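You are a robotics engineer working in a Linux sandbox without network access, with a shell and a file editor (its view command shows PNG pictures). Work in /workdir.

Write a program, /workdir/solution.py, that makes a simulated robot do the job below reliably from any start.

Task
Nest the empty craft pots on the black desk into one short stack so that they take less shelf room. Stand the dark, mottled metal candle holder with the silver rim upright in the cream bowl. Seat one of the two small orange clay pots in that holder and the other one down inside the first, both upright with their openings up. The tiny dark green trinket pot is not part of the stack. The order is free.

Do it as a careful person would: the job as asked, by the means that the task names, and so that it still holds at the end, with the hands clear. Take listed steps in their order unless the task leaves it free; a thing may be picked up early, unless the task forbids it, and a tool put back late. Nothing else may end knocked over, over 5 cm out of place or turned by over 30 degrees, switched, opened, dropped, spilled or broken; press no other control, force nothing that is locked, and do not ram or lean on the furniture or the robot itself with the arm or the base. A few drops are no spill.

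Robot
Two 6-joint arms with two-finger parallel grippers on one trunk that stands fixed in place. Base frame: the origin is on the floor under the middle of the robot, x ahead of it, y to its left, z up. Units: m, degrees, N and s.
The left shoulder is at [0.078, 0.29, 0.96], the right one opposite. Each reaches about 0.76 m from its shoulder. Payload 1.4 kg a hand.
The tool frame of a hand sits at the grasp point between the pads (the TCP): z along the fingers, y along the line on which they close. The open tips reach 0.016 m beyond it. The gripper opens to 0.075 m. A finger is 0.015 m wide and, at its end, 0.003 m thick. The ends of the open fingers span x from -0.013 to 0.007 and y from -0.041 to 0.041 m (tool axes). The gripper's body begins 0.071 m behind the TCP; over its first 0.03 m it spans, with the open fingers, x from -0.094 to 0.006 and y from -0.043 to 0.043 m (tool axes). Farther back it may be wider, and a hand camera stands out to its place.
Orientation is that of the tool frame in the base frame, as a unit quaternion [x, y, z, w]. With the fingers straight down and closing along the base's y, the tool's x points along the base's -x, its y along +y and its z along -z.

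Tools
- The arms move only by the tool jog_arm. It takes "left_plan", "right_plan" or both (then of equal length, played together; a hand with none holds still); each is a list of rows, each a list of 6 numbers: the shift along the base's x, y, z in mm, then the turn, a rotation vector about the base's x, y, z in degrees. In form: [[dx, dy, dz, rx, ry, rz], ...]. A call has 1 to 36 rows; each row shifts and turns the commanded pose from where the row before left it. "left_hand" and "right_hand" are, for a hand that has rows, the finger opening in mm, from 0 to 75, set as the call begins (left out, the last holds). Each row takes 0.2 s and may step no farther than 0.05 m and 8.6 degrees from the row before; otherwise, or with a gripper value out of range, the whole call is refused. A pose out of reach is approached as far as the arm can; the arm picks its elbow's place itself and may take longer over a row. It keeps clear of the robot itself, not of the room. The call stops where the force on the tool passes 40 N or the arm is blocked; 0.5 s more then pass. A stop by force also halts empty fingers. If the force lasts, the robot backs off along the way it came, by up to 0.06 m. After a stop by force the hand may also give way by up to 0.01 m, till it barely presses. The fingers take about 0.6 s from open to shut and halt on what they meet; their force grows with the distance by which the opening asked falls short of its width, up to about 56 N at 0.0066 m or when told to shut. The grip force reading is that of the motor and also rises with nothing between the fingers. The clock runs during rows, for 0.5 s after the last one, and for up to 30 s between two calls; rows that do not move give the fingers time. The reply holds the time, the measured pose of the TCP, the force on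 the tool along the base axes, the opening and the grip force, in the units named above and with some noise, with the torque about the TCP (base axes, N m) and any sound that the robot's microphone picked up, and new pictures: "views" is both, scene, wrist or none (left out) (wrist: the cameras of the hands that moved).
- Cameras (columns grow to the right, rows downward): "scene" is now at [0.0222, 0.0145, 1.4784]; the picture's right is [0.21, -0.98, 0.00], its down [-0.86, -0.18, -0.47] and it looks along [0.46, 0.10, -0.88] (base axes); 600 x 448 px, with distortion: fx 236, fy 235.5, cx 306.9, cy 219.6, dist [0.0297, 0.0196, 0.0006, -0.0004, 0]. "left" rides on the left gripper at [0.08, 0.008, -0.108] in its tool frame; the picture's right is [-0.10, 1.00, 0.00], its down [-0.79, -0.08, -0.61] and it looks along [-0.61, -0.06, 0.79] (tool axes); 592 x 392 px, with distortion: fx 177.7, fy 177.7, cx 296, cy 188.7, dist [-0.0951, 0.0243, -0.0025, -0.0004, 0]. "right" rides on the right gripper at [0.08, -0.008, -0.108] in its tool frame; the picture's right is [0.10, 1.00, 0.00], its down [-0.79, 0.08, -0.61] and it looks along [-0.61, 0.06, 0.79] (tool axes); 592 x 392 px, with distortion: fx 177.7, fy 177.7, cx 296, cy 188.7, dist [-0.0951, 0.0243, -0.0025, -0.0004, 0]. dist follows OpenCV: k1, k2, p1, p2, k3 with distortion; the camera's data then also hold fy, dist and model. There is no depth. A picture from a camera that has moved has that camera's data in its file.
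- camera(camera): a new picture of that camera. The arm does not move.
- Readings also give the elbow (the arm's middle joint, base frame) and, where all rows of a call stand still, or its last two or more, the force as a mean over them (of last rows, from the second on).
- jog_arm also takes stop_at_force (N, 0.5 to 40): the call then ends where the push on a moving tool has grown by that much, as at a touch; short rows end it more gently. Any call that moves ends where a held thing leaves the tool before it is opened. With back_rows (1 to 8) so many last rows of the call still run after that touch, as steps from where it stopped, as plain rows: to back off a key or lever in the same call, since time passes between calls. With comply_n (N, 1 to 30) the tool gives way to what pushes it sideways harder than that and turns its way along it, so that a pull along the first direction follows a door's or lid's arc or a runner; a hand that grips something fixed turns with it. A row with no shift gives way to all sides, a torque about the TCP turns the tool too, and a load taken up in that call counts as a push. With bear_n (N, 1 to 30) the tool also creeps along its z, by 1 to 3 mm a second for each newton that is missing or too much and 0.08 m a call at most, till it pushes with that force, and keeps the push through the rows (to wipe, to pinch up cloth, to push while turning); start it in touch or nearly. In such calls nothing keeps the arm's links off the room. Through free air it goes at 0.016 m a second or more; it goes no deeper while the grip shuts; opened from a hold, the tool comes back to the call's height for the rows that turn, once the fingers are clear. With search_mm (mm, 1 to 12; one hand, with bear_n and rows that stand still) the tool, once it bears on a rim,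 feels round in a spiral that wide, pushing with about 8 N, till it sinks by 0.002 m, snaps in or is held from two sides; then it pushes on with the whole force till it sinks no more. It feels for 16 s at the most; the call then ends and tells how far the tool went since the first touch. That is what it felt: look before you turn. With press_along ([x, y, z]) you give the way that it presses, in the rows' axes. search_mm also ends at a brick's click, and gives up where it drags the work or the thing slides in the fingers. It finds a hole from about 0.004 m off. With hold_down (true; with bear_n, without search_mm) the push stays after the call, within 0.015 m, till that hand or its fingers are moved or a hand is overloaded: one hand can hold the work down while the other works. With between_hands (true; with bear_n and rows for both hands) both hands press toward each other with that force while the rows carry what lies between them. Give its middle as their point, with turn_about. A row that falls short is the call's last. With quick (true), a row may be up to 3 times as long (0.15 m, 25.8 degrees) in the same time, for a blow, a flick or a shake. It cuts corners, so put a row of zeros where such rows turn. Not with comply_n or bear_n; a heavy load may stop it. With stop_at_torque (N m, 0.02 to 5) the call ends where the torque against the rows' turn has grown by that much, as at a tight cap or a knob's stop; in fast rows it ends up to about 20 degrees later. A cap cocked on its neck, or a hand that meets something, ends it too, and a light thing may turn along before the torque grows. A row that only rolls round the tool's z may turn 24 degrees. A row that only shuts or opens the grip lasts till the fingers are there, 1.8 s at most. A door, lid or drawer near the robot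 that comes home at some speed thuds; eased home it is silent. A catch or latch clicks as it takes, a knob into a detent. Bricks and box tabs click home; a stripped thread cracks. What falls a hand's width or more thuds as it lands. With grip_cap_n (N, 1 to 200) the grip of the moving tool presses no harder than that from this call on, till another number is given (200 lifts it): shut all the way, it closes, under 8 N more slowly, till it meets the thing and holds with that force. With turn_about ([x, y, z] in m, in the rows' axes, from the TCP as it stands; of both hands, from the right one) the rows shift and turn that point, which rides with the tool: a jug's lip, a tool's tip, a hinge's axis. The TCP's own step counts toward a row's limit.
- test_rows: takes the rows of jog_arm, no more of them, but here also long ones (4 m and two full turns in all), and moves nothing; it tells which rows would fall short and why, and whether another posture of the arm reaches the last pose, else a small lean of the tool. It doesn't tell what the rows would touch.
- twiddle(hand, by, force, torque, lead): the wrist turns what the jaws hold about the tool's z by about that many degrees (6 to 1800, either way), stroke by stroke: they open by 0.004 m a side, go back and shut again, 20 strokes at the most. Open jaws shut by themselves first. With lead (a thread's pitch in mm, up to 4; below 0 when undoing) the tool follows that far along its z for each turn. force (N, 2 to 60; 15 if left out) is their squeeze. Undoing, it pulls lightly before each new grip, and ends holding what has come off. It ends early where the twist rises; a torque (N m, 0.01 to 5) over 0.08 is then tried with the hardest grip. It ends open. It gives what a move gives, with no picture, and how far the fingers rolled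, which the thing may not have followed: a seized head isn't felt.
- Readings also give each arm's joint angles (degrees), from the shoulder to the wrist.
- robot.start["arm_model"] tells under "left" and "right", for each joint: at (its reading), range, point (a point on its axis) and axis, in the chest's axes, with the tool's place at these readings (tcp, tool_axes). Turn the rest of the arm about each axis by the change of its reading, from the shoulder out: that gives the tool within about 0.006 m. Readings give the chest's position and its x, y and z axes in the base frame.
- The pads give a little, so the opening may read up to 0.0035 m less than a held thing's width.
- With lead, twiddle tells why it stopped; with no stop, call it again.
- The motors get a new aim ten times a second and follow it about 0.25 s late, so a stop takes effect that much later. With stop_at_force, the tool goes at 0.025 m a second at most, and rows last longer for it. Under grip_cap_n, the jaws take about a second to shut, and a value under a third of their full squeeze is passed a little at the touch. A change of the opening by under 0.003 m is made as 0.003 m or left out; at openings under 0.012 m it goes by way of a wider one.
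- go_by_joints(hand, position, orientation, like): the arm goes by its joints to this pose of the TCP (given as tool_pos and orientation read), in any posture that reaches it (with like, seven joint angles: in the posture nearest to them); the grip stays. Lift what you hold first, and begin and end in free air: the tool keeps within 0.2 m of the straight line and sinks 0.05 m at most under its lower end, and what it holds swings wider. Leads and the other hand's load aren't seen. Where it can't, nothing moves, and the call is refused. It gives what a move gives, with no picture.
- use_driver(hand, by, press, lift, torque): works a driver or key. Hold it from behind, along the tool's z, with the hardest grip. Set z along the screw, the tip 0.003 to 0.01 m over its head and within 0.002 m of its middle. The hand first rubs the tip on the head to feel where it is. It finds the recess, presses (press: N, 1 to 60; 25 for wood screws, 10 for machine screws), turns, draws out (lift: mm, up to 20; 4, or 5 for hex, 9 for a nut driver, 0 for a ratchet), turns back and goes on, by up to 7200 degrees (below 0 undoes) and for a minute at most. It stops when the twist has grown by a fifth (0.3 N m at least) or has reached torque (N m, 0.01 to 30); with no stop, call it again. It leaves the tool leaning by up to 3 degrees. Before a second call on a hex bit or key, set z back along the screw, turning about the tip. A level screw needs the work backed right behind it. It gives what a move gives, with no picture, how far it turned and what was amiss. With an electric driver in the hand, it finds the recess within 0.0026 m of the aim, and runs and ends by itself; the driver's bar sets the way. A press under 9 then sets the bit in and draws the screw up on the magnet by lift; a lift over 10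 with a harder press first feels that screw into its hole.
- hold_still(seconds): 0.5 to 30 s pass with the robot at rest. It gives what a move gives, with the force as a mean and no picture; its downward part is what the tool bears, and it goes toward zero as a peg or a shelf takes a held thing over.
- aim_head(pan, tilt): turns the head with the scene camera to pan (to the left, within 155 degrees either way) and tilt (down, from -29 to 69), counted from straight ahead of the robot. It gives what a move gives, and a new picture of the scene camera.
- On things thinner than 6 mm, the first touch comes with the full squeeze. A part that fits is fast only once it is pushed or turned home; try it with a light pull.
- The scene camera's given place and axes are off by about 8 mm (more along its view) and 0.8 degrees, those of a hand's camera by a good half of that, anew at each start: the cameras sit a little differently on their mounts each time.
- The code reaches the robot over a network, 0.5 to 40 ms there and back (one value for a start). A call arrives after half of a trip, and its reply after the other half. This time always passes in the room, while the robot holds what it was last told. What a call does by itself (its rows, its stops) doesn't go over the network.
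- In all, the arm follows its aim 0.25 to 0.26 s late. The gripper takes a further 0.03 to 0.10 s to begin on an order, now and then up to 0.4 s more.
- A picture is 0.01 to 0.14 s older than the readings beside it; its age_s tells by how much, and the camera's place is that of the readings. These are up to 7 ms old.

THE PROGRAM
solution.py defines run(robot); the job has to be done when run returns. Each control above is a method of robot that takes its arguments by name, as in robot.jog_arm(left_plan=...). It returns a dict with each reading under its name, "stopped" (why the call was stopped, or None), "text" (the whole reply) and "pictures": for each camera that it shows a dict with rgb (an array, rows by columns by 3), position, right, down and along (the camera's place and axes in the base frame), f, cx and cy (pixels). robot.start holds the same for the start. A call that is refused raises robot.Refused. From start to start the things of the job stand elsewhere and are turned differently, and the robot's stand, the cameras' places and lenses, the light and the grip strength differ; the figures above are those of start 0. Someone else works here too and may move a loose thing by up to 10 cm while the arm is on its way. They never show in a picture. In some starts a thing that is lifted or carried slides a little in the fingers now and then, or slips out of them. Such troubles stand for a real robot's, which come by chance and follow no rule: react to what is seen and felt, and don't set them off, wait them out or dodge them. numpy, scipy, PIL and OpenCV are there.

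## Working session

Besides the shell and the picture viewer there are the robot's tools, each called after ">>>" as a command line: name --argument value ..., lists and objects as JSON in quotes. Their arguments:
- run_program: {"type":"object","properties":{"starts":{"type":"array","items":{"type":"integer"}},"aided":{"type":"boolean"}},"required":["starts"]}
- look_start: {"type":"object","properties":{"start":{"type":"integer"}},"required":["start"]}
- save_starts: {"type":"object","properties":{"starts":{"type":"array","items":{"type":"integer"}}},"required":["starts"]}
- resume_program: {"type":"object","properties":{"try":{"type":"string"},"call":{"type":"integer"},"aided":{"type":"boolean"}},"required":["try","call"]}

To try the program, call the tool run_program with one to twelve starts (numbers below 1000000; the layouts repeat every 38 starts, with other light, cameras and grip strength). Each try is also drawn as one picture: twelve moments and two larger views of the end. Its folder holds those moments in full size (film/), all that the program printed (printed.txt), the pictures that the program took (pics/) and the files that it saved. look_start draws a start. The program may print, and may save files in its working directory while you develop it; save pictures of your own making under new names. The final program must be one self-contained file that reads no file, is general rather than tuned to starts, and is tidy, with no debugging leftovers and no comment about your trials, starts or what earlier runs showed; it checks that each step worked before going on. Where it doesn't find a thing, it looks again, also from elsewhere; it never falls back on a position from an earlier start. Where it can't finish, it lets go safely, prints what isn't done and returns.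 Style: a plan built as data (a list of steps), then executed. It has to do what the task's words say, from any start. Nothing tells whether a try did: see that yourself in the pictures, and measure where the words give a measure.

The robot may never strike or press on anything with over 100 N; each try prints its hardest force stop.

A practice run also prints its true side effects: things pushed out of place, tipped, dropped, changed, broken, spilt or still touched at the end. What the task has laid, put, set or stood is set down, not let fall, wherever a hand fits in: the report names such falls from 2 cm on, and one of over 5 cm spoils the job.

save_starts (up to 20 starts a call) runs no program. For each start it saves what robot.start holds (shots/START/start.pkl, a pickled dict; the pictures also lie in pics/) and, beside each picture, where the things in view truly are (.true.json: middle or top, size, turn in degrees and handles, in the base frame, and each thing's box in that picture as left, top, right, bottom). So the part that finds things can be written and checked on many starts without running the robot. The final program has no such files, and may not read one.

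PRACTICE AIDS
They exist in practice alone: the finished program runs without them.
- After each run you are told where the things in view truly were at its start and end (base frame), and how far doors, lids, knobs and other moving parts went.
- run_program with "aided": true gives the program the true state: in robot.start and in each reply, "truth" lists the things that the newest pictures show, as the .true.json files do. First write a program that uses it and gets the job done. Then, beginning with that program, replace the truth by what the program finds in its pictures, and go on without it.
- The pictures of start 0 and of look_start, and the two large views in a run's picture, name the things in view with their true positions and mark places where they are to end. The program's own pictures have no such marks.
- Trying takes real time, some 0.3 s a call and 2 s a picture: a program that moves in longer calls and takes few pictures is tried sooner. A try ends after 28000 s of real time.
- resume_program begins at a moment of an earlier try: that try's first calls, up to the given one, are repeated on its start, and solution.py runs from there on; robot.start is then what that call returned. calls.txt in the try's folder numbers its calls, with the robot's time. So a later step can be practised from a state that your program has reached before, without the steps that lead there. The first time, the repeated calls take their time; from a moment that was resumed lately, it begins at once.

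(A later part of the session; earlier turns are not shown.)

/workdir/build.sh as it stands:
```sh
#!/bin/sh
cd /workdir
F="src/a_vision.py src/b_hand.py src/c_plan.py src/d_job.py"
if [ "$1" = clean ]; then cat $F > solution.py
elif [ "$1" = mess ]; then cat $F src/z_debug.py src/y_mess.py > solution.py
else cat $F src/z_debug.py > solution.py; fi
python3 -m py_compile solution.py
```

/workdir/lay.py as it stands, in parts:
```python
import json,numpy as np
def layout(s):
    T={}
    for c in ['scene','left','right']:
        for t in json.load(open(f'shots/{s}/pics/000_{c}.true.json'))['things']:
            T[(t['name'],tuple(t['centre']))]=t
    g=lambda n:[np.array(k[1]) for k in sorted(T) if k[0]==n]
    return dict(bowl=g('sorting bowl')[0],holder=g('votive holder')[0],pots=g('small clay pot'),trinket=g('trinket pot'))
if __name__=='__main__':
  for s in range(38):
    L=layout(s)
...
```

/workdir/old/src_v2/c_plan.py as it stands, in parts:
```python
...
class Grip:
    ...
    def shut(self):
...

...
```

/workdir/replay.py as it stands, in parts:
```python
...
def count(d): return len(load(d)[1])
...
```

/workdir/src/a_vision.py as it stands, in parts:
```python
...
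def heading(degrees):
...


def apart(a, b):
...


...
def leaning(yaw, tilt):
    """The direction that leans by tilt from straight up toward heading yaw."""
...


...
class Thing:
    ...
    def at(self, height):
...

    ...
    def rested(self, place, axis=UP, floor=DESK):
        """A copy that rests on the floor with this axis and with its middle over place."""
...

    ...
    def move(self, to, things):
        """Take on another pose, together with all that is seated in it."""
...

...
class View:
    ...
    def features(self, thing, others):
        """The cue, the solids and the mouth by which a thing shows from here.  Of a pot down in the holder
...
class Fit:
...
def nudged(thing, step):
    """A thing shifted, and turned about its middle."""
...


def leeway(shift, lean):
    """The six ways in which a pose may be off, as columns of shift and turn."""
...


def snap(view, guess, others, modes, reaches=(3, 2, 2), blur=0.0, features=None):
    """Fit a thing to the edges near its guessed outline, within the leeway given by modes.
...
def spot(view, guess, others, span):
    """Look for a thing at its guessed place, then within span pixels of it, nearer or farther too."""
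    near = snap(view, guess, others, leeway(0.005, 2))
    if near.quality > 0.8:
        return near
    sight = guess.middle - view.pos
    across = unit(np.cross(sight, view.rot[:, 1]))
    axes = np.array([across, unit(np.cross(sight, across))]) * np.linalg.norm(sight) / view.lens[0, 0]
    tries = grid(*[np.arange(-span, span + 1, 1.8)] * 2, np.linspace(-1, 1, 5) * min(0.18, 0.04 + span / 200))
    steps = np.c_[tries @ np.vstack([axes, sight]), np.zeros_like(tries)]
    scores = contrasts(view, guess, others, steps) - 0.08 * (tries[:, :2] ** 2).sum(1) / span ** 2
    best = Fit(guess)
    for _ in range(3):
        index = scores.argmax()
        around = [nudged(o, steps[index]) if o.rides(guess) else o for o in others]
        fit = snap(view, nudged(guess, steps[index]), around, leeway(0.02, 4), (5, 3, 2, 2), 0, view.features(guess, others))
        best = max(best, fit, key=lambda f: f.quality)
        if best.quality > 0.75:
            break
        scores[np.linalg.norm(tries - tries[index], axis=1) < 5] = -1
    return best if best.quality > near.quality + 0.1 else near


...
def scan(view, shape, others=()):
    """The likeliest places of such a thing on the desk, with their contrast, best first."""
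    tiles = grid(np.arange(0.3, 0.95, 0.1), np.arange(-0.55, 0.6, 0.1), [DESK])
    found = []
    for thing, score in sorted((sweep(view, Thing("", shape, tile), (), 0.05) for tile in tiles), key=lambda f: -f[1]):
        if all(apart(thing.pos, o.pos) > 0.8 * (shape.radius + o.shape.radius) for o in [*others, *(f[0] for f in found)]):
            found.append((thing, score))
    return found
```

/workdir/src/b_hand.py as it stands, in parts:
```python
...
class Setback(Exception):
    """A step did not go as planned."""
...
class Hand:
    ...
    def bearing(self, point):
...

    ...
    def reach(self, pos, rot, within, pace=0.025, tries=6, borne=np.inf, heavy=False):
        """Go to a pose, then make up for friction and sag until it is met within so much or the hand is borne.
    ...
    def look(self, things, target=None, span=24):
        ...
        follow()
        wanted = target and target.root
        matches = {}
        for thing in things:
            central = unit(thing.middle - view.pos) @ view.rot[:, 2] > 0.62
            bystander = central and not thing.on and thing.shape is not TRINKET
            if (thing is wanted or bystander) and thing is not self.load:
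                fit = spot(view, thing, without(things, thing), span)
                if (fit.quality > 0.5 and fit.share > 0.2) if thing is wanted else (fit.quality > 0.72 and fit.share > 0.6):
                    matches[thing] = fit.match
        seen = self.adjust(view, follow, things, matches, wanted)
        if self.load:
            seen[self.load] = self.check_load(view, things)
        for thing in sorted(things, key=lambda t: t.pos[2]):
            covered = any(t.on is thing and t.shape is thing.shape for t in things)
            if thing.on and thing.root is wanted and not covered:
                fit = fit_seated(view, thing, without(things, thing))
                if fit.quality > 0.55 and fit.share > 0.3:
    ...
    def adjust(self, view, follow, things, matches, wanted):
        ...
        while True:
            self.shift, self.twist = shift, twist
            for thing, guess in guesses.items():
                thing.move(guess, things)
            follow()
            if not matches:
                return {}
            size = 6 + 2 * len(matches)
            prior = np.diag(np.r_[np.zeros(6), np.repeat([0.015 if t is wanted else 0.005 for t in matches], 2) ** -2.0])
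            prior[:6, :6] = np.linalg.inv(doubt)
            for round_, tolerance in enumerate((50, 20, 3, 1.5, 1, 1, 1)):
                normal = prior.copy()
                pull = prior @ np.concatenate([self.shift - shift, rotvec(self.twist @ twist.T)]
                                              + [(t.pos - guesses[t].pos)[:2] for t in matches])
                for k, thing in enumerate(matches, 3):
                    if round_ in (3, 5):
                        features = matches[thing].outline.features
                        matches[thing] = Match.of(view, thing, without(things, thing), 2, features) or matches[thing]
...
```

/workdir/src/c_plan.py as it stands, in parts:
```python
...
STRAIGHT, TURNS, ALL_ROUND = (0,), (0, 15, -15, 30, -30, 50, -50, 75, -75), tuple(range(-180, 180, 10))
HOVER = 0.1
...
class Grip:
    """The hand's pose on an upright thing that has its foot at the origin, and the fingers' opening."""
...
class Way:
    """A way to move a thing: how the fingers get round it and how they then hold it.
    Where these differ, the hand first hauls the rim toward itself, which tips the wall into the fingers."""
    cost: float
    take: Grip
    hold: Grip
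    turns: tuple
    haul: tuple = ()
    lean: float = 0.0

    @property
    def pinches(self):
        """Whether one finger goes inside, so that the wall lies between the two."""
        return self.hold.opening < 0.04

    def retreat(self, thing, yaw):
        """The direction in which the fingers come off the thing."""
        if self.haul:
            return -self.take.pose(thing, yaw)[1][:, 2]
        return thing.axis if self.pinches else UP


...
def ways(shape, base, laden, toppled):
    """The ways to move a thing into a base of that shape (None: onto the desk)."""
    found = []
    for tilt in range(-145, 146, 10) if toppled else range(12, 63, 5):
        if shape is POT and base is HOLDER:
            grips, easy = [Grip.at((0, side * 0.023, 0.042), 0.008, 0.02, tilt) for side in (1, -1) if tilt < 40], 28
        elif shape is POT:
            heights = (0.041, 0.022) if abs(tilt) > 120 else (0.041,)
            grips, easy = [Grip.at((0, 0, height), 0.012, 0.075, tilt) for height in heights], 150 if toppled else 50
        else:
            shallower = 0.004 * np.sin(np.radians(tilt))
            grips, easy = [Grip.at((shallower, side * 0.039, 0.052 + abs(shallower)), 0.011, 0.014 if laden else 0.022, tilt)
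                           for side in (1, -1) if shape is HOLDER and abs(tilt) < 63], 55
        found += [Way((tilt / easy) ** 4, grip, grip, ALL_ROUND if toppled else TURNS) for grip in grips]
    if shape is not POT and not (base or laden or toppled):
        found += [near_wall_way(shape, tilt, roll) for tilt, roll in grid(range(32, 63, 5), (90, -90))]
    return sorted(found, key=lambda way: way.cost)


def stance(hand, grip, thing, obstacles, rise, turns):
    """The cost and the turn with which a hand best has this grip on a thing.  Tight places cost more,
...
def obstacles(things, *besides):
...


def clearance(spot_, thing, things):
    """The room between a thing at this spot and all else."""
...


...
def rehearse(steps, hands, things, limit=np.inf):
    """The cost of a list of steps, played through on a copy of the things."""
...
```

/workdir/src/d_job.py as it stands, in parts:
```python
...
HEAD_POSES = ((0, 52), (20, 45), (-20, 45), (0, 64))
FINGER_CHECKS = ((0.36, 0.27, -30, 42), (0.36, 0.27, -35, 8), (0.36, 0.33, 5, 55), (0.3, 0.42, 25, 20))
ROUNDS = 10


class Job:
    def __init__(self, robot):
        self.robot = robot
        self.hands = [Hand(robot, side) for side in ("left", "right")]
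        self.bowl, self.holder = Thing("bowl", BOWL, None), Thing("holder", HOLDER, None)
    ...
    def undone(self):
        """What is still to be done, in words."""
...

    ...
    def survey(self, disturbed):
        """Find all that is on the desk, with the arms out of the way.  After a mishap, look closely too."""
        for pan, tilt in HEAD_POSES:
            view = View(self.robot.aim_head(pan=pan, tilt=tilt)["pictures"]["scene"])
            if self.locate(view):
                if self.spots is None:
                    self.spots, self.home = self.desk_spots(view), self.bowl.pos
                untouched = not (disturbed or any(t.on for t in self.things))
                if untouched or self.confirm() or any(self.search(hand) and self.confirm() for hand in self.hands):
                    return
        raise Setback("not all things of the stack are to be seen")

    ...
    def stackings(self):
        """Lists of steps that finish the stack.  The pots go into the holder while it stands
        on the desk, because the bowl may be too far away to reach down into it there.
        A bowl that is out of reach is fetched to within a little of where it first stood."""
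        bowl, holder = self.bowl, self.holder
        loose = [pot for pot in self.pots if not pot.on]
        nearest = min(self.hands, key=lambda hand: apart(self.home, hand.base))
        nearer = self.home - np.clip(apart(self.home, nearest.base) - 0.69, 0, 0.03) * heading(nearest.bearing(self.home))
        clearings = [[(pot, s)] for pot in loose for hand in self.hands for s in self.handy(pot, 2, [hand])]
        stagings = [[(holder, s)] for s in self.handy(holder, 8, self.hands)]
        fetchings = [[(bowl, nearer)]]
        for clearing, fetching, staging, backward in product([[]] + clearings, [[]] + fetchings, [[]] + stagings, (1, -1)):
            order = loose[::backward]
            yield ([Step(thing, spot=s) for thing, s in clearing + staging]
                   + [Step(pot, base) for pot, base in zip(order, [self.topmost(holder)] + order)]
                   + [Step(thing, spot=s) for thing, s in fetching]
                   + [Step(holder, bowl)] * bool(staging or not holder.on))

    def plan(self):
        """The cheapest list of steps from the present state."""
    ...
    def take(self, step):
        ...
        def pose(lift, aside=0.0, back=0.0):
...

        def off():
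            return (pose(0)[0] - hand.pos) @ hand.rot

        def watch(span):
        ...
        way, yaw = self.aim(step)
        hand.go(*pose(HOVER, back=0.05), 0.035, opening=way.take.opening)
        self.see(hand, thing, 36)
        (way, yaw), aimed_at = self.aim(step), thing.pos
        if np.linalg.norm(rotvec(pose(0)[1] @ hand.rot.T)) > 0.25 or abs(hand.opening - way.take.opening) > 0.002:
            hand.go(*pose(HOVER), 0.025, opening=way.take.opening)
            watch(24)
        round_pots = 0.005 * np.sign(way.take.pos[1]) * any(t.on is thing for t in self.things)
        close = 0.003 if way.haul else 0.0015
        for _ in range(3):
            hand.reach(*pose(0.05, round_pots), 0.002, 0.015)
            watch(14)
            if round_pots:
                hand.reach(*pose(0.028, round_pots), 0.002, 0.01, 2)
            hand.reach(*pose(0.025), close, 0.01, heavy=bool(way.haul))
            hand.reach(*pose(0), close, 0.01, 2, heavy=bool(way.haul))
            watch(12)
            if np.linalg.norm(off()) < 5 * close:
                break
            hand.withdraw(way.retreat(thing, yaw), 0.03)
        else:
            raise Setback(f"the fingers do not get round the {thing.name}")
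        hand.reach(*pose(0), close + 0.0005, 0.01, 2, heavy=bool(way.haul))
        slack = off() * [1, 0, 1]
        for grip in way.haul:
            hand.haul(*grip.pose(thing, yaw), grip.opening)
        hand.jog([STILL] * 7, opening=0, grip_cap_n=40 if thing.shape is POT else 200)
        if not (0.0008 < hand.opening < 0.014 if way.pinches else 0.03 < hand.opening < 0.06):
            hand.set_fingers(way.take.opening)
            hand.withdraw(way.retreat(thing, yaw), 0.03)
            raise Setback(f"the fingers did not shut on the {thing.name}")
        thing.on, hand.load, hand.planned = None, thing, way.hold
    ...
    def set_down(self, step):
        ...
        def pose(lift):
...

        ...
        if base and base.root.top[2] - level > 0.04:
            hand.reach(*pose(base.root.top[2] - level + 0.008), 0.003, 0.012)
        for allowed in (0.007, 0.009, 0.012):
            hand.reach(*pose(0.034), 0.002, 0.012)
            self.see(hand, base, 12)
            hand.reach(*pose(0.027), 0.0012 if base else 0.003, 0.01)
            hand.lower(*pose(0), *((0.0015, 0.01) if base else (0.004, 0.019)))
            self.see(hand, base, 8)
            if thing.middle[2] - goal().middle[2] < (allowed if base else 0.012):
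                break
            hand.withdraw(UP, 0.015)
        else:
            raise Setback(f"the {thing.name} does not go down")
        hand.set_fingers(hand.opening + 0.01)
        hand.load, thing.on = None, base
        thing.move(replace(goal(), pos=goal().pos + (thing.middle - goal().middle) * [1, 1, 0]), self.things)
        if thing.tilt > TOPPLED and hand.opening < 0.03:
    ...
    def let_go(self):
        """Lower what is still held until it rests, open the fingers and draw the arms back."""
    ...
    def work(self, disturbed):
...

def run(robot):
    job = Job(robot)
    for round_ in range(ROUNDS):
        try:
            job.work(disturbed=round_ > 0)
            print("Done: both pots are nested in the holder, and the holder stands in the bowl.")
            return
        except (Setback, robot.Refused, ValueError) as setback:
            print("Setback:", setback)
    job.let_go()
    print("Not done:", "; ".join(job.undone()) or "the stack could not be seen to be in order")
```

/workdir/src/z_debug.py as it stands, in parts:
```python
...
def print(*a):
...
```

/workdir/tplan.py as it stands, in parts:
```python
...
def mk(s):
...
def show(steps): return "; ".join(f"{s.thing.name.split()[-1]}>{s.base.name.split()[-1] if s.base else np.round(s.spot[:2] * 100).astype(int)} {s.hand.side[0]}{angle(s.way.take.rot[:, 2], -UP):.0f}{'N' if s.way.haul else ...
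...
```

```bash
cd /workdir && mkdir -p old/v13 && cp src/*.py old/v13/ && python3 - <<'E'
import re
p='src/d_job.py';s=open(p).read()
def rep(a,b):
    global s
    assert s.count(a)==1,a
    s=s.replace(a,b)
rep('''ROUNDS = 10

''','''ROUNDS = 10


class Impasse(Exception):
    """Trying again cannot help."""

''')
rep("        for pan, tilt in HEAD_POSES:\n","        for pan, tilt in HEAD_POSES * 3:\n")
rep('raise Setback("not all things of the stack are to be seen")','raise Impasse("the stack is unfinished, because not all of its things are to be seen")')
rep('''        def off():
            return (pose(0)[0] - hand.pos) @ hand.rot
''','''        def close_in(lift, tries):
            hand.reach(*pose(lift), way.play, 0.01, tries, heavy=bool(way.haul))

        def off():
            return (pose(0)[0] - hand.pos) @ hand.rot
''')
rep("        close = 0.003 if way.haul else 0.0015\n","")
rep('''            hand.reach(*pose(0.025), close, 0.01, heavy=bool(way.haul))
            hand.reach(*pose(0), close, 0.01, 2, heavy=bool(way.haul))
''','''            close_in(0.025, 6)
            close_in(0, 2)
''')
rep("< 5 * close:","< 5 * way.play:")
rep("        hand.reach(*pose(0), close + 0.0005, 0.01, 2, heavy=bool(way.haul))\n","        if np.linalg.norm(off()) > way.play + 0.0005:\n            close_in(0, 2)\n")
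rep("(allowed if base else 0.012)","(allowed if base else 0.025)")
a=s.index("def run(robot):")
s=s[:a].rstrip("\n")+'''

    def finish(self):
        for round_ in range(ROUNDS):
            try:
                return self.work(disturbed=round_ > 0)
            except (Setback, self.robot.Refused, ValueError) as setback:
                print("Setback:", setback)
        raise Impasse("; ".join(self.undone()) or "the stack could not be seen to be in order")


def run(robot):
    job = Job(robot)
    try:
        job.finish()
        print("Done: both pots are nested in the holder, and the holder stands in the bowl.")
    except Impasse as impasse:
        job.let_go()
        print("Not done:", impasse)
'''
open(p,'w').write(s)
p='src/c_plan.py';s=open(p).read()
rep('''    def retreat(self''','''    @property
    def play(self):
        """How closely the hand has to meet its pose before the fingers shut."""
        return 0.003 if self.haul else 0.0015

    def retreat(self''')
open(p,'w').write(s)
E
awk 'length>120{print FILENAME": "FNR": "length}' src/[a-d]_*.py; cat src/y_mess.py
```

```text
src/a_vision.py: 430: 125
src/a_vision.py: 470: 123
src/b_hand.py: 224: 124
src/b_hand.py: 255: 121
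src/c_plan.py: 101: 125
src/d_job.py: 183: 122
src/d_job.py: 187: 123


# ---- practice harness: drops a thing at random to make toppled states
MESSES, MESS_HOLDER = 2, False
_plan0, _messed = Job.plan, []


def _mess_plan(self):
    toppled = any(t.tilt > TOPPLED for t in self.things)
    if len(_messed) >= MESSES or toppled:
        return _plan0(self)
    rng = np.random.default_rng(int(self.robot.start["pictures"]["scene"]["rgb"].sum()) + len(_messed))
    _messed.append(1)
    thing = self.holder if MESS_HOLDER else self.pots[rng.integers(2)]
    spots = [s for s in self.spots if clearance(s, thing, self.things) > 0.05]
    for _ in range(200):
        step = Step(thing, spot=spots[rng.integers(len(spots))])
        if rehearse([step], self.hands, self.things) < 8:
            break
    else:
        return _plan0(self)
    hand = step.hand
    self.take(step)
    hand.withdraw(UP, 0.08, 0.012)
    for _ in range(2000):
        goal = thing.rested(step.spot, leaning(rng.uniform(0, 360), rng.uniform(50, 100)), DESK + rng.uniform(0.03, 0.06))
        pos, rot = hand.grip.pose(goal, rng.uniform(0, 360))
        if hand.room(pos, rot)[0] > 0.02 and hand.room(pos + UP * 0.05, rot)[0] > 0.015 and hand.grip.gap(pos, rot, obstacles(self.things, thing)) > 0.02:
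            break
    hand.go(pos + UP * 0.05, rot)
    hand.go(pos, rot)
    hand.carry(self.things)
    hand.set_fingers(0.075 if thing.shape is POT else 0.06)
    if thing.shape is HOLDER:
        hand.withdraw(goal.axis, 0.04)
    hand.load = None
    hand.withdraw(UP, 0.07)
    raise Setback("practice drop")


Job.plan = _mess_plan
```

```bash
cd /workdir && python3 - <<'E'
def edit(p,pairs):
    s=open(p).read()
    for a,b in pairs:
        assert s.count(a)==1,a
        s=s.replace(a,b)
    open(p,'w').write(s)
edit('src/a_vision.py',[
('''        fit = snap(view, nudged(guess, steps[index]), around, leeway(0.02, 4), (5, 3, 2, 2), 0, view.features(guess, others))
''','''        fit = snap(view, nudged(guess, steps[index]), around, leeway(0.02, 4), (5, 3, 2, 2), 0, features)
'''),
('''    best = Fit(guess)
    for _ in range(3):
''','''    best, features = Fit(guess), view.features(guess, others)
    for _ in range(3):
'''),
('''        if all(apart(thing.pos, o.pos) > 0.8 * (shape.radius + o.shape.radius) for o in [*others, *(f[0] for f in found)]):
''','''        known = [*others, *(f[0] for f in found)]
        if all(apart(thing.pos, o.pos) > 0.8 * (shape.radius + o.shape.radius) for o in known):
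''')])
edit('src/b_hand.py',[
('''                if (fit.quality > 0.5 and fit.share > 0.2) if thing is wanted else (fit.quality > 0.72 and fit.share > 0.6):
''','''                least_quality, least_share = (0.5, 0.2) if thing is wanted else (0.72, 0.6)
                if fit.quality > least_quality and fit.share > least_share:
'''),
('''            prior = np.diag(np.r_[np.zeros(6), np.repeat([0.015 if t is wanted else 0.005 for t in matches], 2) ** -2.0])
''','''            spreads = np.repeat([0.015 if t is wanted else 0.005 for t in matches], 2)
            prior = np.diag(np.r_[np.zeros(6), spreads ** -2])
''')])
edit('src/c_plan.py',[
('''            shallower = 0.004 * np.sin(np.radians(tilt))
            grips, easy = [Grip.at((shallower, side * 0.039, 0.052 + abs(shallower)), 0.011, 0.014 if laden else 0.022, tilt)
''','''            shallower, opening = 0.004 * np.sin(np.radians(tilt)), 0.014 if laden else 0.022
            grips, easy = [Grip.at((shallower, side * 0.039, 0.052 + abs(shallower)), 0.011, opening, tilt)
''')])
edit('src/d_job.py',[
('''        nearer = self.home - np.clip(apart(self.home, nearest.base) - 0.69, 0, 0.03) * heading(nearest.bearing(self.home))
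''','''        too_far = np.clip(apart(self.home, nearest.base) - 0.69, 0, 0.03)
'''),
('''        fetchings = [[(bowl, nearer)]]
        for clearing, fetching, staging, backward in product([[]] + clearings, [[]] + fetchings, [[]] + stagings, (1, -1)):
''','''        fetchings = [[], [(bowl, self.home - too_far * heading(nearest.bearing(self.home)))]]
        for clearing, fetching, staging, backward in product([[]] + clearings, fetchings, [[]] + stagings, (1, -1)):
''')])
E
awk 'length>120{print FILENAME": "FNR": "length}' src/[a-d]_*.py; ./build.sh mess && python3 -c "import solution" && python3 -m pyflakes solution.py 2>/dev/null | head; cat tplan.py | head -30
```

```text
import pickle,sys,time,numpy as np
exec(''.join(open(f'src/{f}.py').read() for f in ('a_vision','b_hand','c_plan','d_job')))
from lay import layout
class R: pass
def mk(s):
    r=R();r.start=pickle.load(open(f'shots/{s}/start.pkl','rb'))
    j=Job(r);L=layout(s)
    f=lambda p:np.r_[p[:2],DESK]
    j.bowl.pos=f(L['bowl']);j.holder.pos=f(L['holder'])
    for p,q in zip(j.pots,L['pots']):p.pos=f(q)
    j.things=[j.bowl,j.holder]+j.pots+[Thing('trinket',TRINKET,f(t)) for t in L['trinket']]
    j.home=j.bowl.pos;j.spots=j.desk_spots(View(r.start['pictures']['scene']))
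    return j
def show(steps): return "; ".join(f"{s.thing.name.split()[-1]}>{s.base.name.split()[-1] if s.base else np.round(s.spot[:2] * 100).astype(int)} {s.hand.side[0]}{angle(s.way.take.rot[:, 2], -UP):.0f}{'N' if s.way.haul else ''}" for s in steps)
if __name__=='__main__':
  for s in (map(int,sys.argv[1:]) if sys.argv[1:] else range(38)):
    j=mk(s)
    t=time.time()
    try: steps=j.plan()
    except Setback as e: print(s,e,len(j.spots)); continue
    print(s,f"{time.time()-t:.0f}s {rehearse(steps,j.hands,j.things):.1f}",show(steps),flush=True)
```

>>> run_program --starts '[3,12,25,34,19,28]' --aided true

```text
start 3: the program ran to its end; ended at 465 s after 251 calls; force stops 0; side effects: none; picture: runs/021_start3/film.png
truly, at the start (base frame, m): votive holder middle [0.82, -0.186, 0.771], turned -154.0 degrees; sorting bowl middle [0.684, -0.001, 0.762], turned 141.0 degrees; small clay pot middle [0.605, -0.156, 0.763], turned -22.0 degrees; small clay pot middle [0.637, 0.136, 0.763], turned -99.0 degrees
truly, at the end (base frame, m): votive holder middle [0.684, 0.0, 0.78], turned -118.0 degrees; sorting bowl middle [0.684, -0.001, 0.762], turned 141.0 degrees; small clay pot middle [0.69, -0.001, 0.776], turned -23.0 degrees; small clay pot middle [0.69, -0.001, 0.803], turned -121.0 degrees
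Setback: the pot is not where it was
tumble0 9s pot q1.04 tilt 0 yaw 0 [615. 153. 764.] truth ([0.637, 0.136, 0.763], 0)
tumble1 8s pot q1.10 tilt 0 yaw 0 [ 591. -140.  764.] truth ([0.605, -0.156, 0.763], 0)
Setback: the pot is not where it was
tumble2 5s pot q0.99 tilt 0 yaw 0 [618. 155. 764.] truth ([0.637, 0.136, 0.763], 0)
tumble3 6s pot q1.10 tilt 0 yaw 0 [533. -73. 764.] truth ([0.55, -0.089, 0.763], 0)
plan 15s: holder>[44  0] r62N; pot>holder r22; pot>pot l42; holder>bowl r62
Done: both pots are nested in the holder, and the holder stands in the bowl.
end tilts [('holder', 2), ('g bowl', 0), ('ay pot', 2), ('ay pot', 2)]

start 12: the program ran to its end; ended at 688 s after 258 calls; force stops 0; side effects: tower pots tipped; picture: runs/021_start12/film.png
truly, at the start (base frame, m): votive holder middle [0.803, -0.159, 0.771], turned -71.0 degrees; sorting bowl middle [0.706, 0.075, 0.762], turned 103.0 degrees; small clay pot middle [0.66, -0.126, 0.763], turned 97.0 degrees; small clay pot middle [0.598, -0.011, 0.763], turned -139.0 degrees; trinket pot lid middle [0.613, 0.207, 0.781], turned -45.0 degrees; trinket pot middle [0.613, 0.207, 0.757], turned -45.0 degrees
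truly, at the end (base frame, m): votive holder middle [0.791, -0.256, 0.771], turned -72.0 degrees; sorting bowl middle [0.706, 0.075, 0.762], turned 103.0 degrees; small clay pot middle [0.373, 0.281, 0.763], turned 98.0 degrees; small clay pot middle [0.654, -0.019, 0.76], turned -111.0 degrees
Setback: practice drop
tumble0 6s pot q0.96 tilt 80 yaw 118 [393.  84. 764.] truth ([0.382, 0.091, 0.76], 82)
tumble1 7s pot q1.05 tilt 0 yaw 0 [611.   4. 764.] truth ([0.598, -0.011, 0.763], 0)
plan 4s: pot>[38 30] l35
  !! call 115 t=226.7 ['stopped in row 10 (left hand): the held thing left the tool; the commanded pose is now the measured one']
Setback: stopped in row 10 (left hand): the held thing left the tool; the commanded pose is now the measured one
tumble2 7s pot q0.92 tilt 80 yaw -15 [665.  -2. 764.] truth ([0.654, -0.019, 0.76], 82)
tumble3 6s pot q1.08 tilt 0 yaw 0 [385. 296. 764.] truth ([0.373, 0.281, 0.763], 0)
Setback: no arm can get at everything
tumble4 6s pot q0.90 tilt 80 yaw -15 [666.  -2. 764.] truth ([0.654, -0.019, 0.76], 82)
tumble5 8s pot q1.08 tilt 0 yaw 0 [388. 299. 764.] truth ([0.373, 0.281, 0.763], 0)
Setback: no arm can get at everything
tumble6 6s pot q0.89 tilt 80 yaw -3 [662.  -1. 764.] truth ([0.654, -0.019, 0.76], 82)
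tumble7 6s pot q1.07 tilt 0 yaw 0 [386. 299. 764.] truth ([0.373, 0.281, 0.763], 0)
Setback: no arm can get at everything
tumble8 5s pot q0.96 tilt 80 yaw -6 [662.  -1. 764.] truth ([0.654, -0.019, 0.76], 82)
tumble9 7s pot q1.05 tilt 0 yaw 0 [385. 301. 764.] truth ([0.373, 0.281, 0.763], 0)
Setback: no arm can get at everything
tumble10 6s pot q0.88 tilt 80 yaw -3 [663.  -1. 764.] truth ([0.654, -0.019, 0.76], 82)
tumble11 5s pot q1.08 tilt 0 yaw 0 [384. 300. 764.] truth ([0.373, 0.281, 0.763], 0)
Setback: no arm can get at everything
tumble12 6s pot q0.94 tilt 80 yaw -5 [662.  -1. 764.] truth ([0.654, -0.019, 0.76], 82)
tumble13 6s pot q1.06 tilt 0 yaw 0 [383. 301. 764.] truth ([0.373, 0.281, 0.763], 0)
Setback: no arm can get at everything
tumble14 7s pot q0.92 tilt 80 yaw -6 [662.  -1. 764.] truth ([0.654, -0.019, 0.76], 82)
tumble15 7s pot q1.09 tilt 0 yaw 0 [383. 301. 764.] truth ([0.373, 0.281, 0.763], 0)
plan 6s: pot>[38 12]lying r125; pot>[38 12] l45
Setback: the pot is not where it was
tumble16 6s pot q0.88 tilt 80 yaw -17 [665.  -3. 764.] truth ([0.654, -0.019, 0.76], 82)
tumble17 7s pot q1.09 tilt 0 yaw 0 [384. 303. 764.] truth ([0.373, 0.281, 0.763], 0)
Setback: no arm can get at everything
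Not done: the holder is not upright in the bowl; the first pot is not upright in the holder; the second pot is not upright in the first
end tilts [('holder', 0), ('g bowl', 0), ('ay pot', 0), ('ay pot', 82)]

start 25: the program ran to its end; ended at 729 s after 400 calls; force stops 0; side effects: none; picture: runs/021_start25/film.png
truly, at the start (base frame, m): votive holder middle [0.678, -0.226, 0.771], turned 102.0 degrees; sorting bowl middle [0.634, 0.084, 0.762], turned -59.0 degrees; small clay pot middle [0.494, -0.236, 0.763], turned 116.0 degrees; small clay pot middle [0.426, -0.037, 0.763], turned -146.0 degrees; trinket pot lid middle [0.564, 0.185, 0.781], turned -45.0 degrees; trinket pot middle [0.564, 0.185, 0.757], turned -45.0 degrees
truly, at the end (base frame, m): votive holder middle [0.635, 0.084, 0.78], turned -176.0 degrees; sorting bowl middle [0.634, 0.084, 0.762], turned -59.0 degrees; small clay pot middle [0.636, 0.08, 0.802], turned 165.0 degrees; small clay pot middle [0.638, 0.08, 0.776], turned -5.0 degrees
  !! call 30 t=55.4 ['stopped in row 2 (left hand): the held thing left the tool; the commanded pose is now the measured one']
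Setback: stopped in row 2 (left hand): the held thing left the tool; the commanded pose is now the measured one
tumble0 8s pot q0.93 tilt 80 yaw 51 [473.  20. 764.] truth ([0.476, 0.012, 0.76], 82)
tumble1 6s pot q1.10 tilt 0 yaw 0 [ 486. -229.  764.] truth ([0.494, -0.236, 0.763], 0)
plan 5s: pot>[38  4] l55
Setback: practice drop
tumble2 5s pot q1.10 tilt 0 yaw 0 [ 491. -234.  764.] truth ([0.494, -0.236, 0.763], 0)
tumble3 6s pot q0.98 tilt 80 yaw 24 [428. 108. 764.] truth ([0.438, 0.09, 0.76], 82)
plan 8s: pot>[38 10]lying l75; pot>[38 10] l55
  !! call 173 t=351.4 ['stopped in row 5 (left hand): the held thing left the tool; the commanded pose is now the measured one']
Setback: stopped in row 5 (left hand): the held thing left the tool; the commanded pose is now the measured one
tumble4 8s pot q0.97 tilt 80 yaw 48 [390. 105. 764.] truth ([0.387, 0.086, 0.76], 82)
tumble5 7s pot q1.10 tilt 0 yaw 0 [ 482. -226.  764.] truth ([0.494, -0.236, 0.763], 0)
plan 4s: pot>[38  4] l55
plan 4s: holder>[38 16] r52; pot>holder l12; pot>pot r27; holder>bowl l37
Done: both pots are nested in the holder, and the holder stands in the bowl.
end tilts [('holder', 3), ('g bowl', 0), ('ay pot', 3), ('ay pot', 3)]

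start 34: the program ran to its end; ended at 688 s after 366 calls; force stops 0; side effects: none; picture: runs/021_start34/film.png
truly, at the start (base frame, m): votive holder middle [0.519, -0.178, 0.771], turned 146.0 degrees; sorting bowl middle [0.676, -0.056, 0.762], turned -156.0 degrees; small clay pot middle [0.435, 0.008, 0.763], turned 82.0 degrees; small clay pot middle [0.637, 0.164, 0.763], turned 121.0 degrees
truly, at the end (base frame, m): votive holder middle [0.675, -0.056, 0.78], turned 159.0 degrees; sorting bowl middle [0.676, -0.056, 0.762], turned -156.0 degrees; small clay pot middle [0.683, -0.058, 0.804], turned 23.0 degrees; small clay pot middle [0.682, -0.057, 0.776], turned -121.0 degrees
Setback: practice drop
tumble0 8s pot q0.98 tilt 80 yaw 73 [420. 290. 764.] truth ([0.402, 0.286, 0.76], 82)
tumble1 7s pot q1.10 tilt 0 yaw 0 [657. 160. 764.] truth ([0.637, 0.164, 0.763], 0)
plan 3s: pot>[38 -6] l45
  !! call 69 t=151.8 ['stopped in row 7 (left hand): the held thing left the tool; the commanded pose is now the measured one']
Setback: stopped in row 7 (left hand): the held thing left the tool; the commanded pose is now the measured one
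tumble2 7s pot q1.10 tilt 0 yaw 0 [431. 278. 764.] truth ([0.407, 0.271, 0.763], 0)
tumble3 7s pot q1.10 tilt 0 yaw 0 [658. 165. 764.] truth ([0.637, 0.164, 0.763], 0)
Setback: practice drop
tumble4 7s pot q1.00 tilt 80 yaw 17 [514. -29. 764.] truth ([0.501, -0.024, 0.76], 82)
tumble5 7s pot q1.07 tilt 0 yaw 0 [431. 274. 764.] truth ([0.407, 0.271, 0.763], 0)
plan 5s: pot>[38 -6]lying r105; pot>[38 -6] r35
plan 3s: pot>holder r12; pot>pot l52; holder>bowl r47
  !! call 208 t=442.4 ['stopped in row 6 (right hand): the held thing left the tool; the commanded pose is now the measured one']
Setback: stopped in row 6 (right hand): the held thing left the tool; the commanded pose is now the measured one
tumble6 5s pot q1.10 tilt 0 yaw 0 [371. -46. 764.] truth ([0.356, -0.045, 0.763], 0)
tumble7 8s pot q1.07 tilt 0 yaw 0 [434. 279. 764.] truth ([0.407, 0.271, 0.763], 0)
plan 3s: pot>holder r12; pot>pot r52; holder>bowl r47
Done: both pots are nested in the holder, and the holder stands in the bowl.
end tilts [('holder', 3), ('g bowl', 0), ('ay pot', 3), ('ay pot', 3)]

start 19: the program ran to its end; ended at 790 s after 409 calls; force stops 0; side effects: none; picture: runs/021_start19/film.png
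truly, at the start (base frame, m): votive holder middle [0.806, -0.137, 0.771], turned 166.0 degrees; sorting bowl middle [0.743, 0.19, 0.762], turned 172.0 degrees; small clay pot middle [0.582, -0.067, 0.763], turned 158.0 degrees; small clay pot middle [0.547, 0.057, 0.763], turned 115.0 degrees; trinket pot lid middle [0.569, 0.356, 0.781], turned -45.0 degrees; trinket pot middle [0.569, 0.356, 0.757], turned -45.0 degrees
truly, at the end (base frame, m): votive holder middle [0.744, 0.192, 0.78], turned -136.0 degrees; sorting bowl middle [0.743, 0.19, 0.762], turned 172.0 degrees; small clay pot middle [0.747, 0.179, 0.802], turned -99.0 degrees; small clay pot middle [0.75, 0.182, 0.776], turned 82.0 degrees; trinket pot lid middle [0.569, 0.356, 0.781], turned -45.0 degrees; trinket pot middle [0.569, 0.356, 0.757], turned -45.0 degrees
Setback: practice drop
tumble0 7s pot q0.93 tilt 80 yaw 44 [450. 260. 764.] truth ([0.458, 0.241, 0.76], 82)
tumble1 7s pot q1.08 tilt 0 yaw 0 [588. -51. 764.] truth ([0.582, -0.067, 0.763], 0)
plan 6s: pot>[38  0]lying l75; pot>[38  0] l55
  !! call 76 t=162.0 ['stopped in row 8 (left hand): the held thing left the tool; the commanded pose is now the measured one']
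Setback: stopped in row 8 (left hand): the held thing left the tool; the commanded pose is now the measured one
tumble2 6s pot q1.03 tilt 0 yaw 0 [589. -50. 764.] truth ([0.582, -0.067, 0.763], 0)
tumble3 7s pot q1.08 tilt 0 yaw 0 [435. 245. 764.] truth ([0.438, 0.221, 0.763], 0)
Setback: practice drop
tumble4 8s pot q0.98 tilt 80 yaw -146 [ 406. -114.  764.] truth ([0.406, -0.122, 0.76], 82)
tumble5 7s pot q1.10 tilt 0 yaw 0 [592. -52. 764.] truth ([0.582, -0.067, 0.763], 0)
plan 6s: pot>[38  0] r35
  !! call 139 t=327.1 ['stopped in row 8 (right hand): the held thing left the tool; the commanded pose is now the measured one']
Setback: stopped in row 8 (right hand): the held thing left the tool; the commanded pose is now the measured one
tumble6 8s pot q1.00 tilt 80 yaw -150 [ 369. -125.  764.] truth ([0.373, -0.136, 0.76], 84)
tumble7 7s pot q1.10 tilt 0 yaw 0 [589. -48. 764.] truth ([0.582, -0.067, 0.763], 0)
plan 6s: pot>[38 -4] r45
plan 17s: holder>[38  8] r57N; pot>holder r12; pot>pot r32; holder>bowl l62
  !! call 323 t=647.7 ['stopped in row 8 (left hand): the held thing left the tool; the commanded pose is now the measured one']
Setback: stopped in row 8 (left hand): the held thing left the tool; the commanded pose is now the measured one
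plan 0s: holder>bowl l57
  !! call 354 t=701.4 ['stopped in row 12 (left hand): the held thing left the tool; the commanded pose is now the measured one']
Setback: stopped in row 12 (left hand): the held thing left the tool; the commanded pose is now the measured one
plan 1s: holder>bowl l57
Done: both pots are nested in the holder, and the holder stands in the bowl.
end tilts [('holder', 4), ('g bowl', 0), ('ay pot', 12), ('ay pot', 4)]

start 28: the program ran to its end; ended at 519 s after 167 calls; force stops 0; side effects: tower pots tipped; picture: runs/021_start28/film.png
truly, at the start (base frame, m): votive holder middle [0.571, -0.137, 0.771], turned 141.0 degrees; sorting bowl middle [0.654, 0.053, 0.762], turned -96.0 degrees; small clay pot middle [0.407, -0.095, 0.763], turned 111.0 degrees; small clay pot middle [0.465, 0.157, 0.763], turned 127.0 degrees; trinket pot lid middle [0.454, 0.296, 0.781], turned -45.0 degrees; trinket pot middle [0.454, 0.296, 0.757], turned -45.0 degrees
truly, at the end (base frame, m): votive holder middle [0.571, -0.137, 0.771], turned 141.0 degrees; sorting bowl middle [0.654, 0.053, 0.762], turned -96.0 degrees; small clay pot middle [0.407, -0.095, 0.763], turned 111.0 degrees; small clay pot middle [0.729, -0.112, 0.76], turned -133.0 degrees; trinket pot lid middle [0.454, 0.296, 0.781], turned -45.0 degrees; trinket pot middle [0.454, 0.296, 0.757], turned -45.0 degrees
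Setback: the pot is not where it was
tumble0 6s pot q1.09 tilt 0 yaw 0 [ 408. -101.  764.] truth ([0.407, -0.095, 0.763], 0)
tumble1 7s pot q1.07 tilt 0 yaw 0 [416. 235. 764.] truth ([0.401, 0.234, 0.763], 0)
Setback: practice drop
tumble2 5s pot q0.98 tilt 80 yaw -58 [ 731. -129.  764.] truth ([0.729, -0.112, 0.76], 82)
tumble3 5s pot q1.10 tilt 0 yaw 0 [ 409. -107.  764.] truth ([0.407, -0.095, 0.763], 0)
Setback: no arm can get at everything
tumble4 5s pot q0.98 tilt 80 yaw -58 [ 729. -130.  764.] truth ([0.729, -0.112, 0.76], 82)
tumble5 6s pot q1.10 tilt 0 yaw 0 [ 407. -106.  764.] truth ([0.407, -0.095, 0.763], 0)
Setback: no arm can get at everything
tumble6 7s pot q0.97 tilt 80 yaw -59 [ 729. -131.  764.] truth ([0.729, -0.112, 0.76], 82)
tumble7 7s pot q1.10 tilt 0 yaw 0 [ 406. -105.  764.] truth ([0.407, -0.095, 0.763], 0)
Setback: no arm can get at everything
tumble8 7s pot q0.92 tilt 80 yaw -49 [ 727. -131.  764.] truth ([0.729, -0.112, 0.76], 82)
tumble9 6s pot q1.10 tilt 0 yaw 0 [ 406. -107.  764.] truth ([0.407, -0.095, 0.763], 0)
plan 5s: pot>[38  0]lying r125; pot>[38  0] l35
Setback: the pot cannot be reached
tumble10 6s pot q0.98 tilt 80 yaw -56 [ 736. -126.  764.] truth ([0.729, -0.112, 0.76], 82)
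tumble11 6s pot q1.09 tilt 0 yaw 0 [ 413. -114.  764.] truth ([0.407, -0.095, 0.763], 0)
Setback: no arm can get at everything
tumble12 6s pot q0.98 tilt 80 yaw -57 [ 732. -130.  764.] truth ([0.729, -0.112, 0.76], 82)
tumble13 8s pot q1.10 tilt 0 yaw 0 [ 410. -109.  764.] truth ([0.407, -0.095, 0.763], 0)
Setback: no arm can get at everything
tumble14 7s pot q0.97 tilt 80 yaw -59 [ 731. -131.  764.] truth ([0.729, -0.112, 0.76], 82)
tumble15 6s pot q1.10 tilt 0 yaw 0 [ 408. -108.  764.] truth ([0.407, -0.095, 0.763], 0)
Setback: no arm can get at everything
tumble16 8s pot q0.97 tilt 80 yaw -60 [ 729. -131.  764.] truth ([0.729, -0.112, 0.76], 82)
tumble17 5s pot q1.10 tilt 0 yaw 0 [ 406. -106.  764.] truth ([0.407, -0.095, 0.763], 0)
Setback: no arm can get at everything
Not done: the holder is not upright in the bowl; the first pot is not upright in the holder; the second pot is not upright in the first
end tilts [('holder', 0), ('g bowl', 0), ('ay pot', 0), ('ay pot', 82)]
```

```bash
cd /workdir && cat > t38.py <<'E'
# share of dropped pots that can be taken
import sys,time,numpy as np
from tplan import *
import tplan
def G(name):
    g=[]
    if name=='side':
        for tilt in range(-145,146,10):
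            for h in ((0.041,0.022) if abs(tilt)>120 else (0.041,)): g.append(Grip.at((0,0,h),0.012,0.075,tilt))
    if name=='narrow':
        for tilt in range(5,146,10):
            g.append(Grip.at((0,0,0.041),0.012,0.066,tilt));g.append(Grip.at((0,0,0.041),0.012,0.066,-tilt))
            if tilt>100: g+= [Grip.at((0,0,0.022),0.008,0.056,s*tilt) for s in (1,-1)]
    if name=='end':
        g=[Grip.at((0.024,0,0.0235),0.002,0.064,90,r) for r in (90,-90)]
    if name=='rim':
        g=[Grip.at((0,side*0.023,0.042),0.008,0.02,t) for side in (1,-1) for t in range(-37,38,10)]
    return g
names=['side','narrow','end','rim'];GS={n:G(n) for n in names}
rng=np.random.default_rng(0);res=[]
for s in range(38):
    j=mk(s)
    for k in range(6):
        pot=j.pots[k%2];old=replace(pot)
        while True:
            p=old.pos+heading(rng.uniform(0,360))*rng.uniform(0.02,0.13)
            if clearance(p,pot,j.things)>0.002: break
        yaw=rng.uniform(0,360)
        pot.move(pot.rested(p,leaning(yaw,80)),j.things)
        row=[]
        for n in names:
            row.append(any(stance(h,g,pot,obstacles(j.things,pot),HOVER,ALL_ROUND)[0]<7 for g in GS[n] for h in j.hands))
        h=min(j.hands,key=lambda h:apart(p,h.base))
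        res.append(row+[apart(p,h.base),clearance(p,pot,j.things),(yaw-h.bearing(p)+180)%360-180])
        pot.move(old,j.things)
res=np.array(res,float);np.save('v/t38.npy',res)
ok=res[:,:4]>0
print('each',ok.mean(0).round(2),'side+narrow',(ok[:,0]|ok[:,1]).mean(),'side+end',(ok[:,0]|ok[:,2]).mean(),'side+rim',(ok[:,0]|ok[:,3]).mean(),'s+n+e',ok[:,:3].any(1).mean(),'all',ok.any(1).mean())
for r in res[~ok[:,0]]: print(r[:4].astype(int),r[4:].round(3))
E
export OMP_NUM_THREADS=1 OPENBLAS_NUM_THREADS=1; time python3 t38.py
```

```text
each [0.96 0.99 0.28 0.74] side+narrow 0.9868421052631579 side+end 0.9649122807017544 side+rim 0.9824561403508771 s+n+e 0.9868421052631579 all 1.0
[0 0 0 1] [ 7.01000e-01  7.20000e-02 -1.15149e+02]
[0 1 0 0] [0.667 0.017 0.582]
[0 1 0 1] [ 5.010e-01  3.000e-03 -7.226e+01]
[0 0 0 1] [7.47000e-01 6.30000e-02 1.59118e+02]
[0 1 0 0] [ 0.704  0.061 36.001]
[0 0 0 1] [5.59000e-01 9.00000e-03 1.21856e+02]
[0 1 1 1] [ 3.89000e-01  1.30000e-02 -1.64117e+02]
[0 1 0 0] [ 6.350e-01  4.800e-02 -8.192e+01]
[0 1 0 1] [4.57000e-01 1.30000e-02 1.39684e+02]
[0 1 1 0] [ 4.8300e-01  7.0000e-03 -6.7411e+01]
real	0m16.258s
user	0m15.539s
sys	0m0.479s
```

```bash
cd /workdir && cat > t39.py <<'E'
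# share of dropped pots for which a whole righting plan exists
import sys,time,numpy as np
from tplan import *
part=int(sys.argv[1]);rng=np.random.default_rng(0);n=bad=0
for s in range(38):
    j=mk(s)
    for k in range(4):
        pot=j.pots[k%2];old=replace(pot)
        while True:
            p=old.pos+heading(rng.uniform(0,360))*rng.uniform(0.02,0.15)
            if clearance(p,pot,j.things)>0.001: break
        yaw=rng.uniform(0,360)
        if s%2!=part: continue
        pot.move(pot.rested(p,leaning(yaw,80)),j.things)
        h=min(j.hands,key=lambda h:apart(p,h.base));t=time.time()
        try: steps=j.plan();c=rehearse(steps,j.hands,j.things);txt=show(steps)
        except Setback: c=np.inf;txt=''
        n+=1;bad+=c>9
        if c>9: print(s,k,f"r={apart(p,h.base):.3f} clear={clearance(p,pot,j.things):.3f} rel={(yaw-h.bearing(p)+180)%360-180:.0f} cost={c:.1f} {time.time()-t:.0f}s",txt,flush=True)
        pot.move(old,j.things)
print(bad,n)
E
export OMP_NUM_THREADS=1 OPENBLAS_NUM_THREADS=1; (python3 t39.py 0 > v/t39_0.txt &  python3 t39.py 1 > v/t39_1.txt; wait); cat v/t39_?.txt
```

```text
12 1 r=0.743 clear=0.025 rel=0 cost=inf 3s 
14 1 r=0.600 clear=0.014 rel=77 cost=inf 4s 
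24 0 r=0.580 clear=0.006 rel=42 cost=inf 8s 
3 76
3 1 r=0.646 clear=0.015 rel=-118 cost=inf 6s 
3 2 r=0.688 clear=0.005 rel=-94 cost=inf 5s 
7 2 r=0.548 clear=0.006 rel=160 cost=inf 4s 
3 76
```

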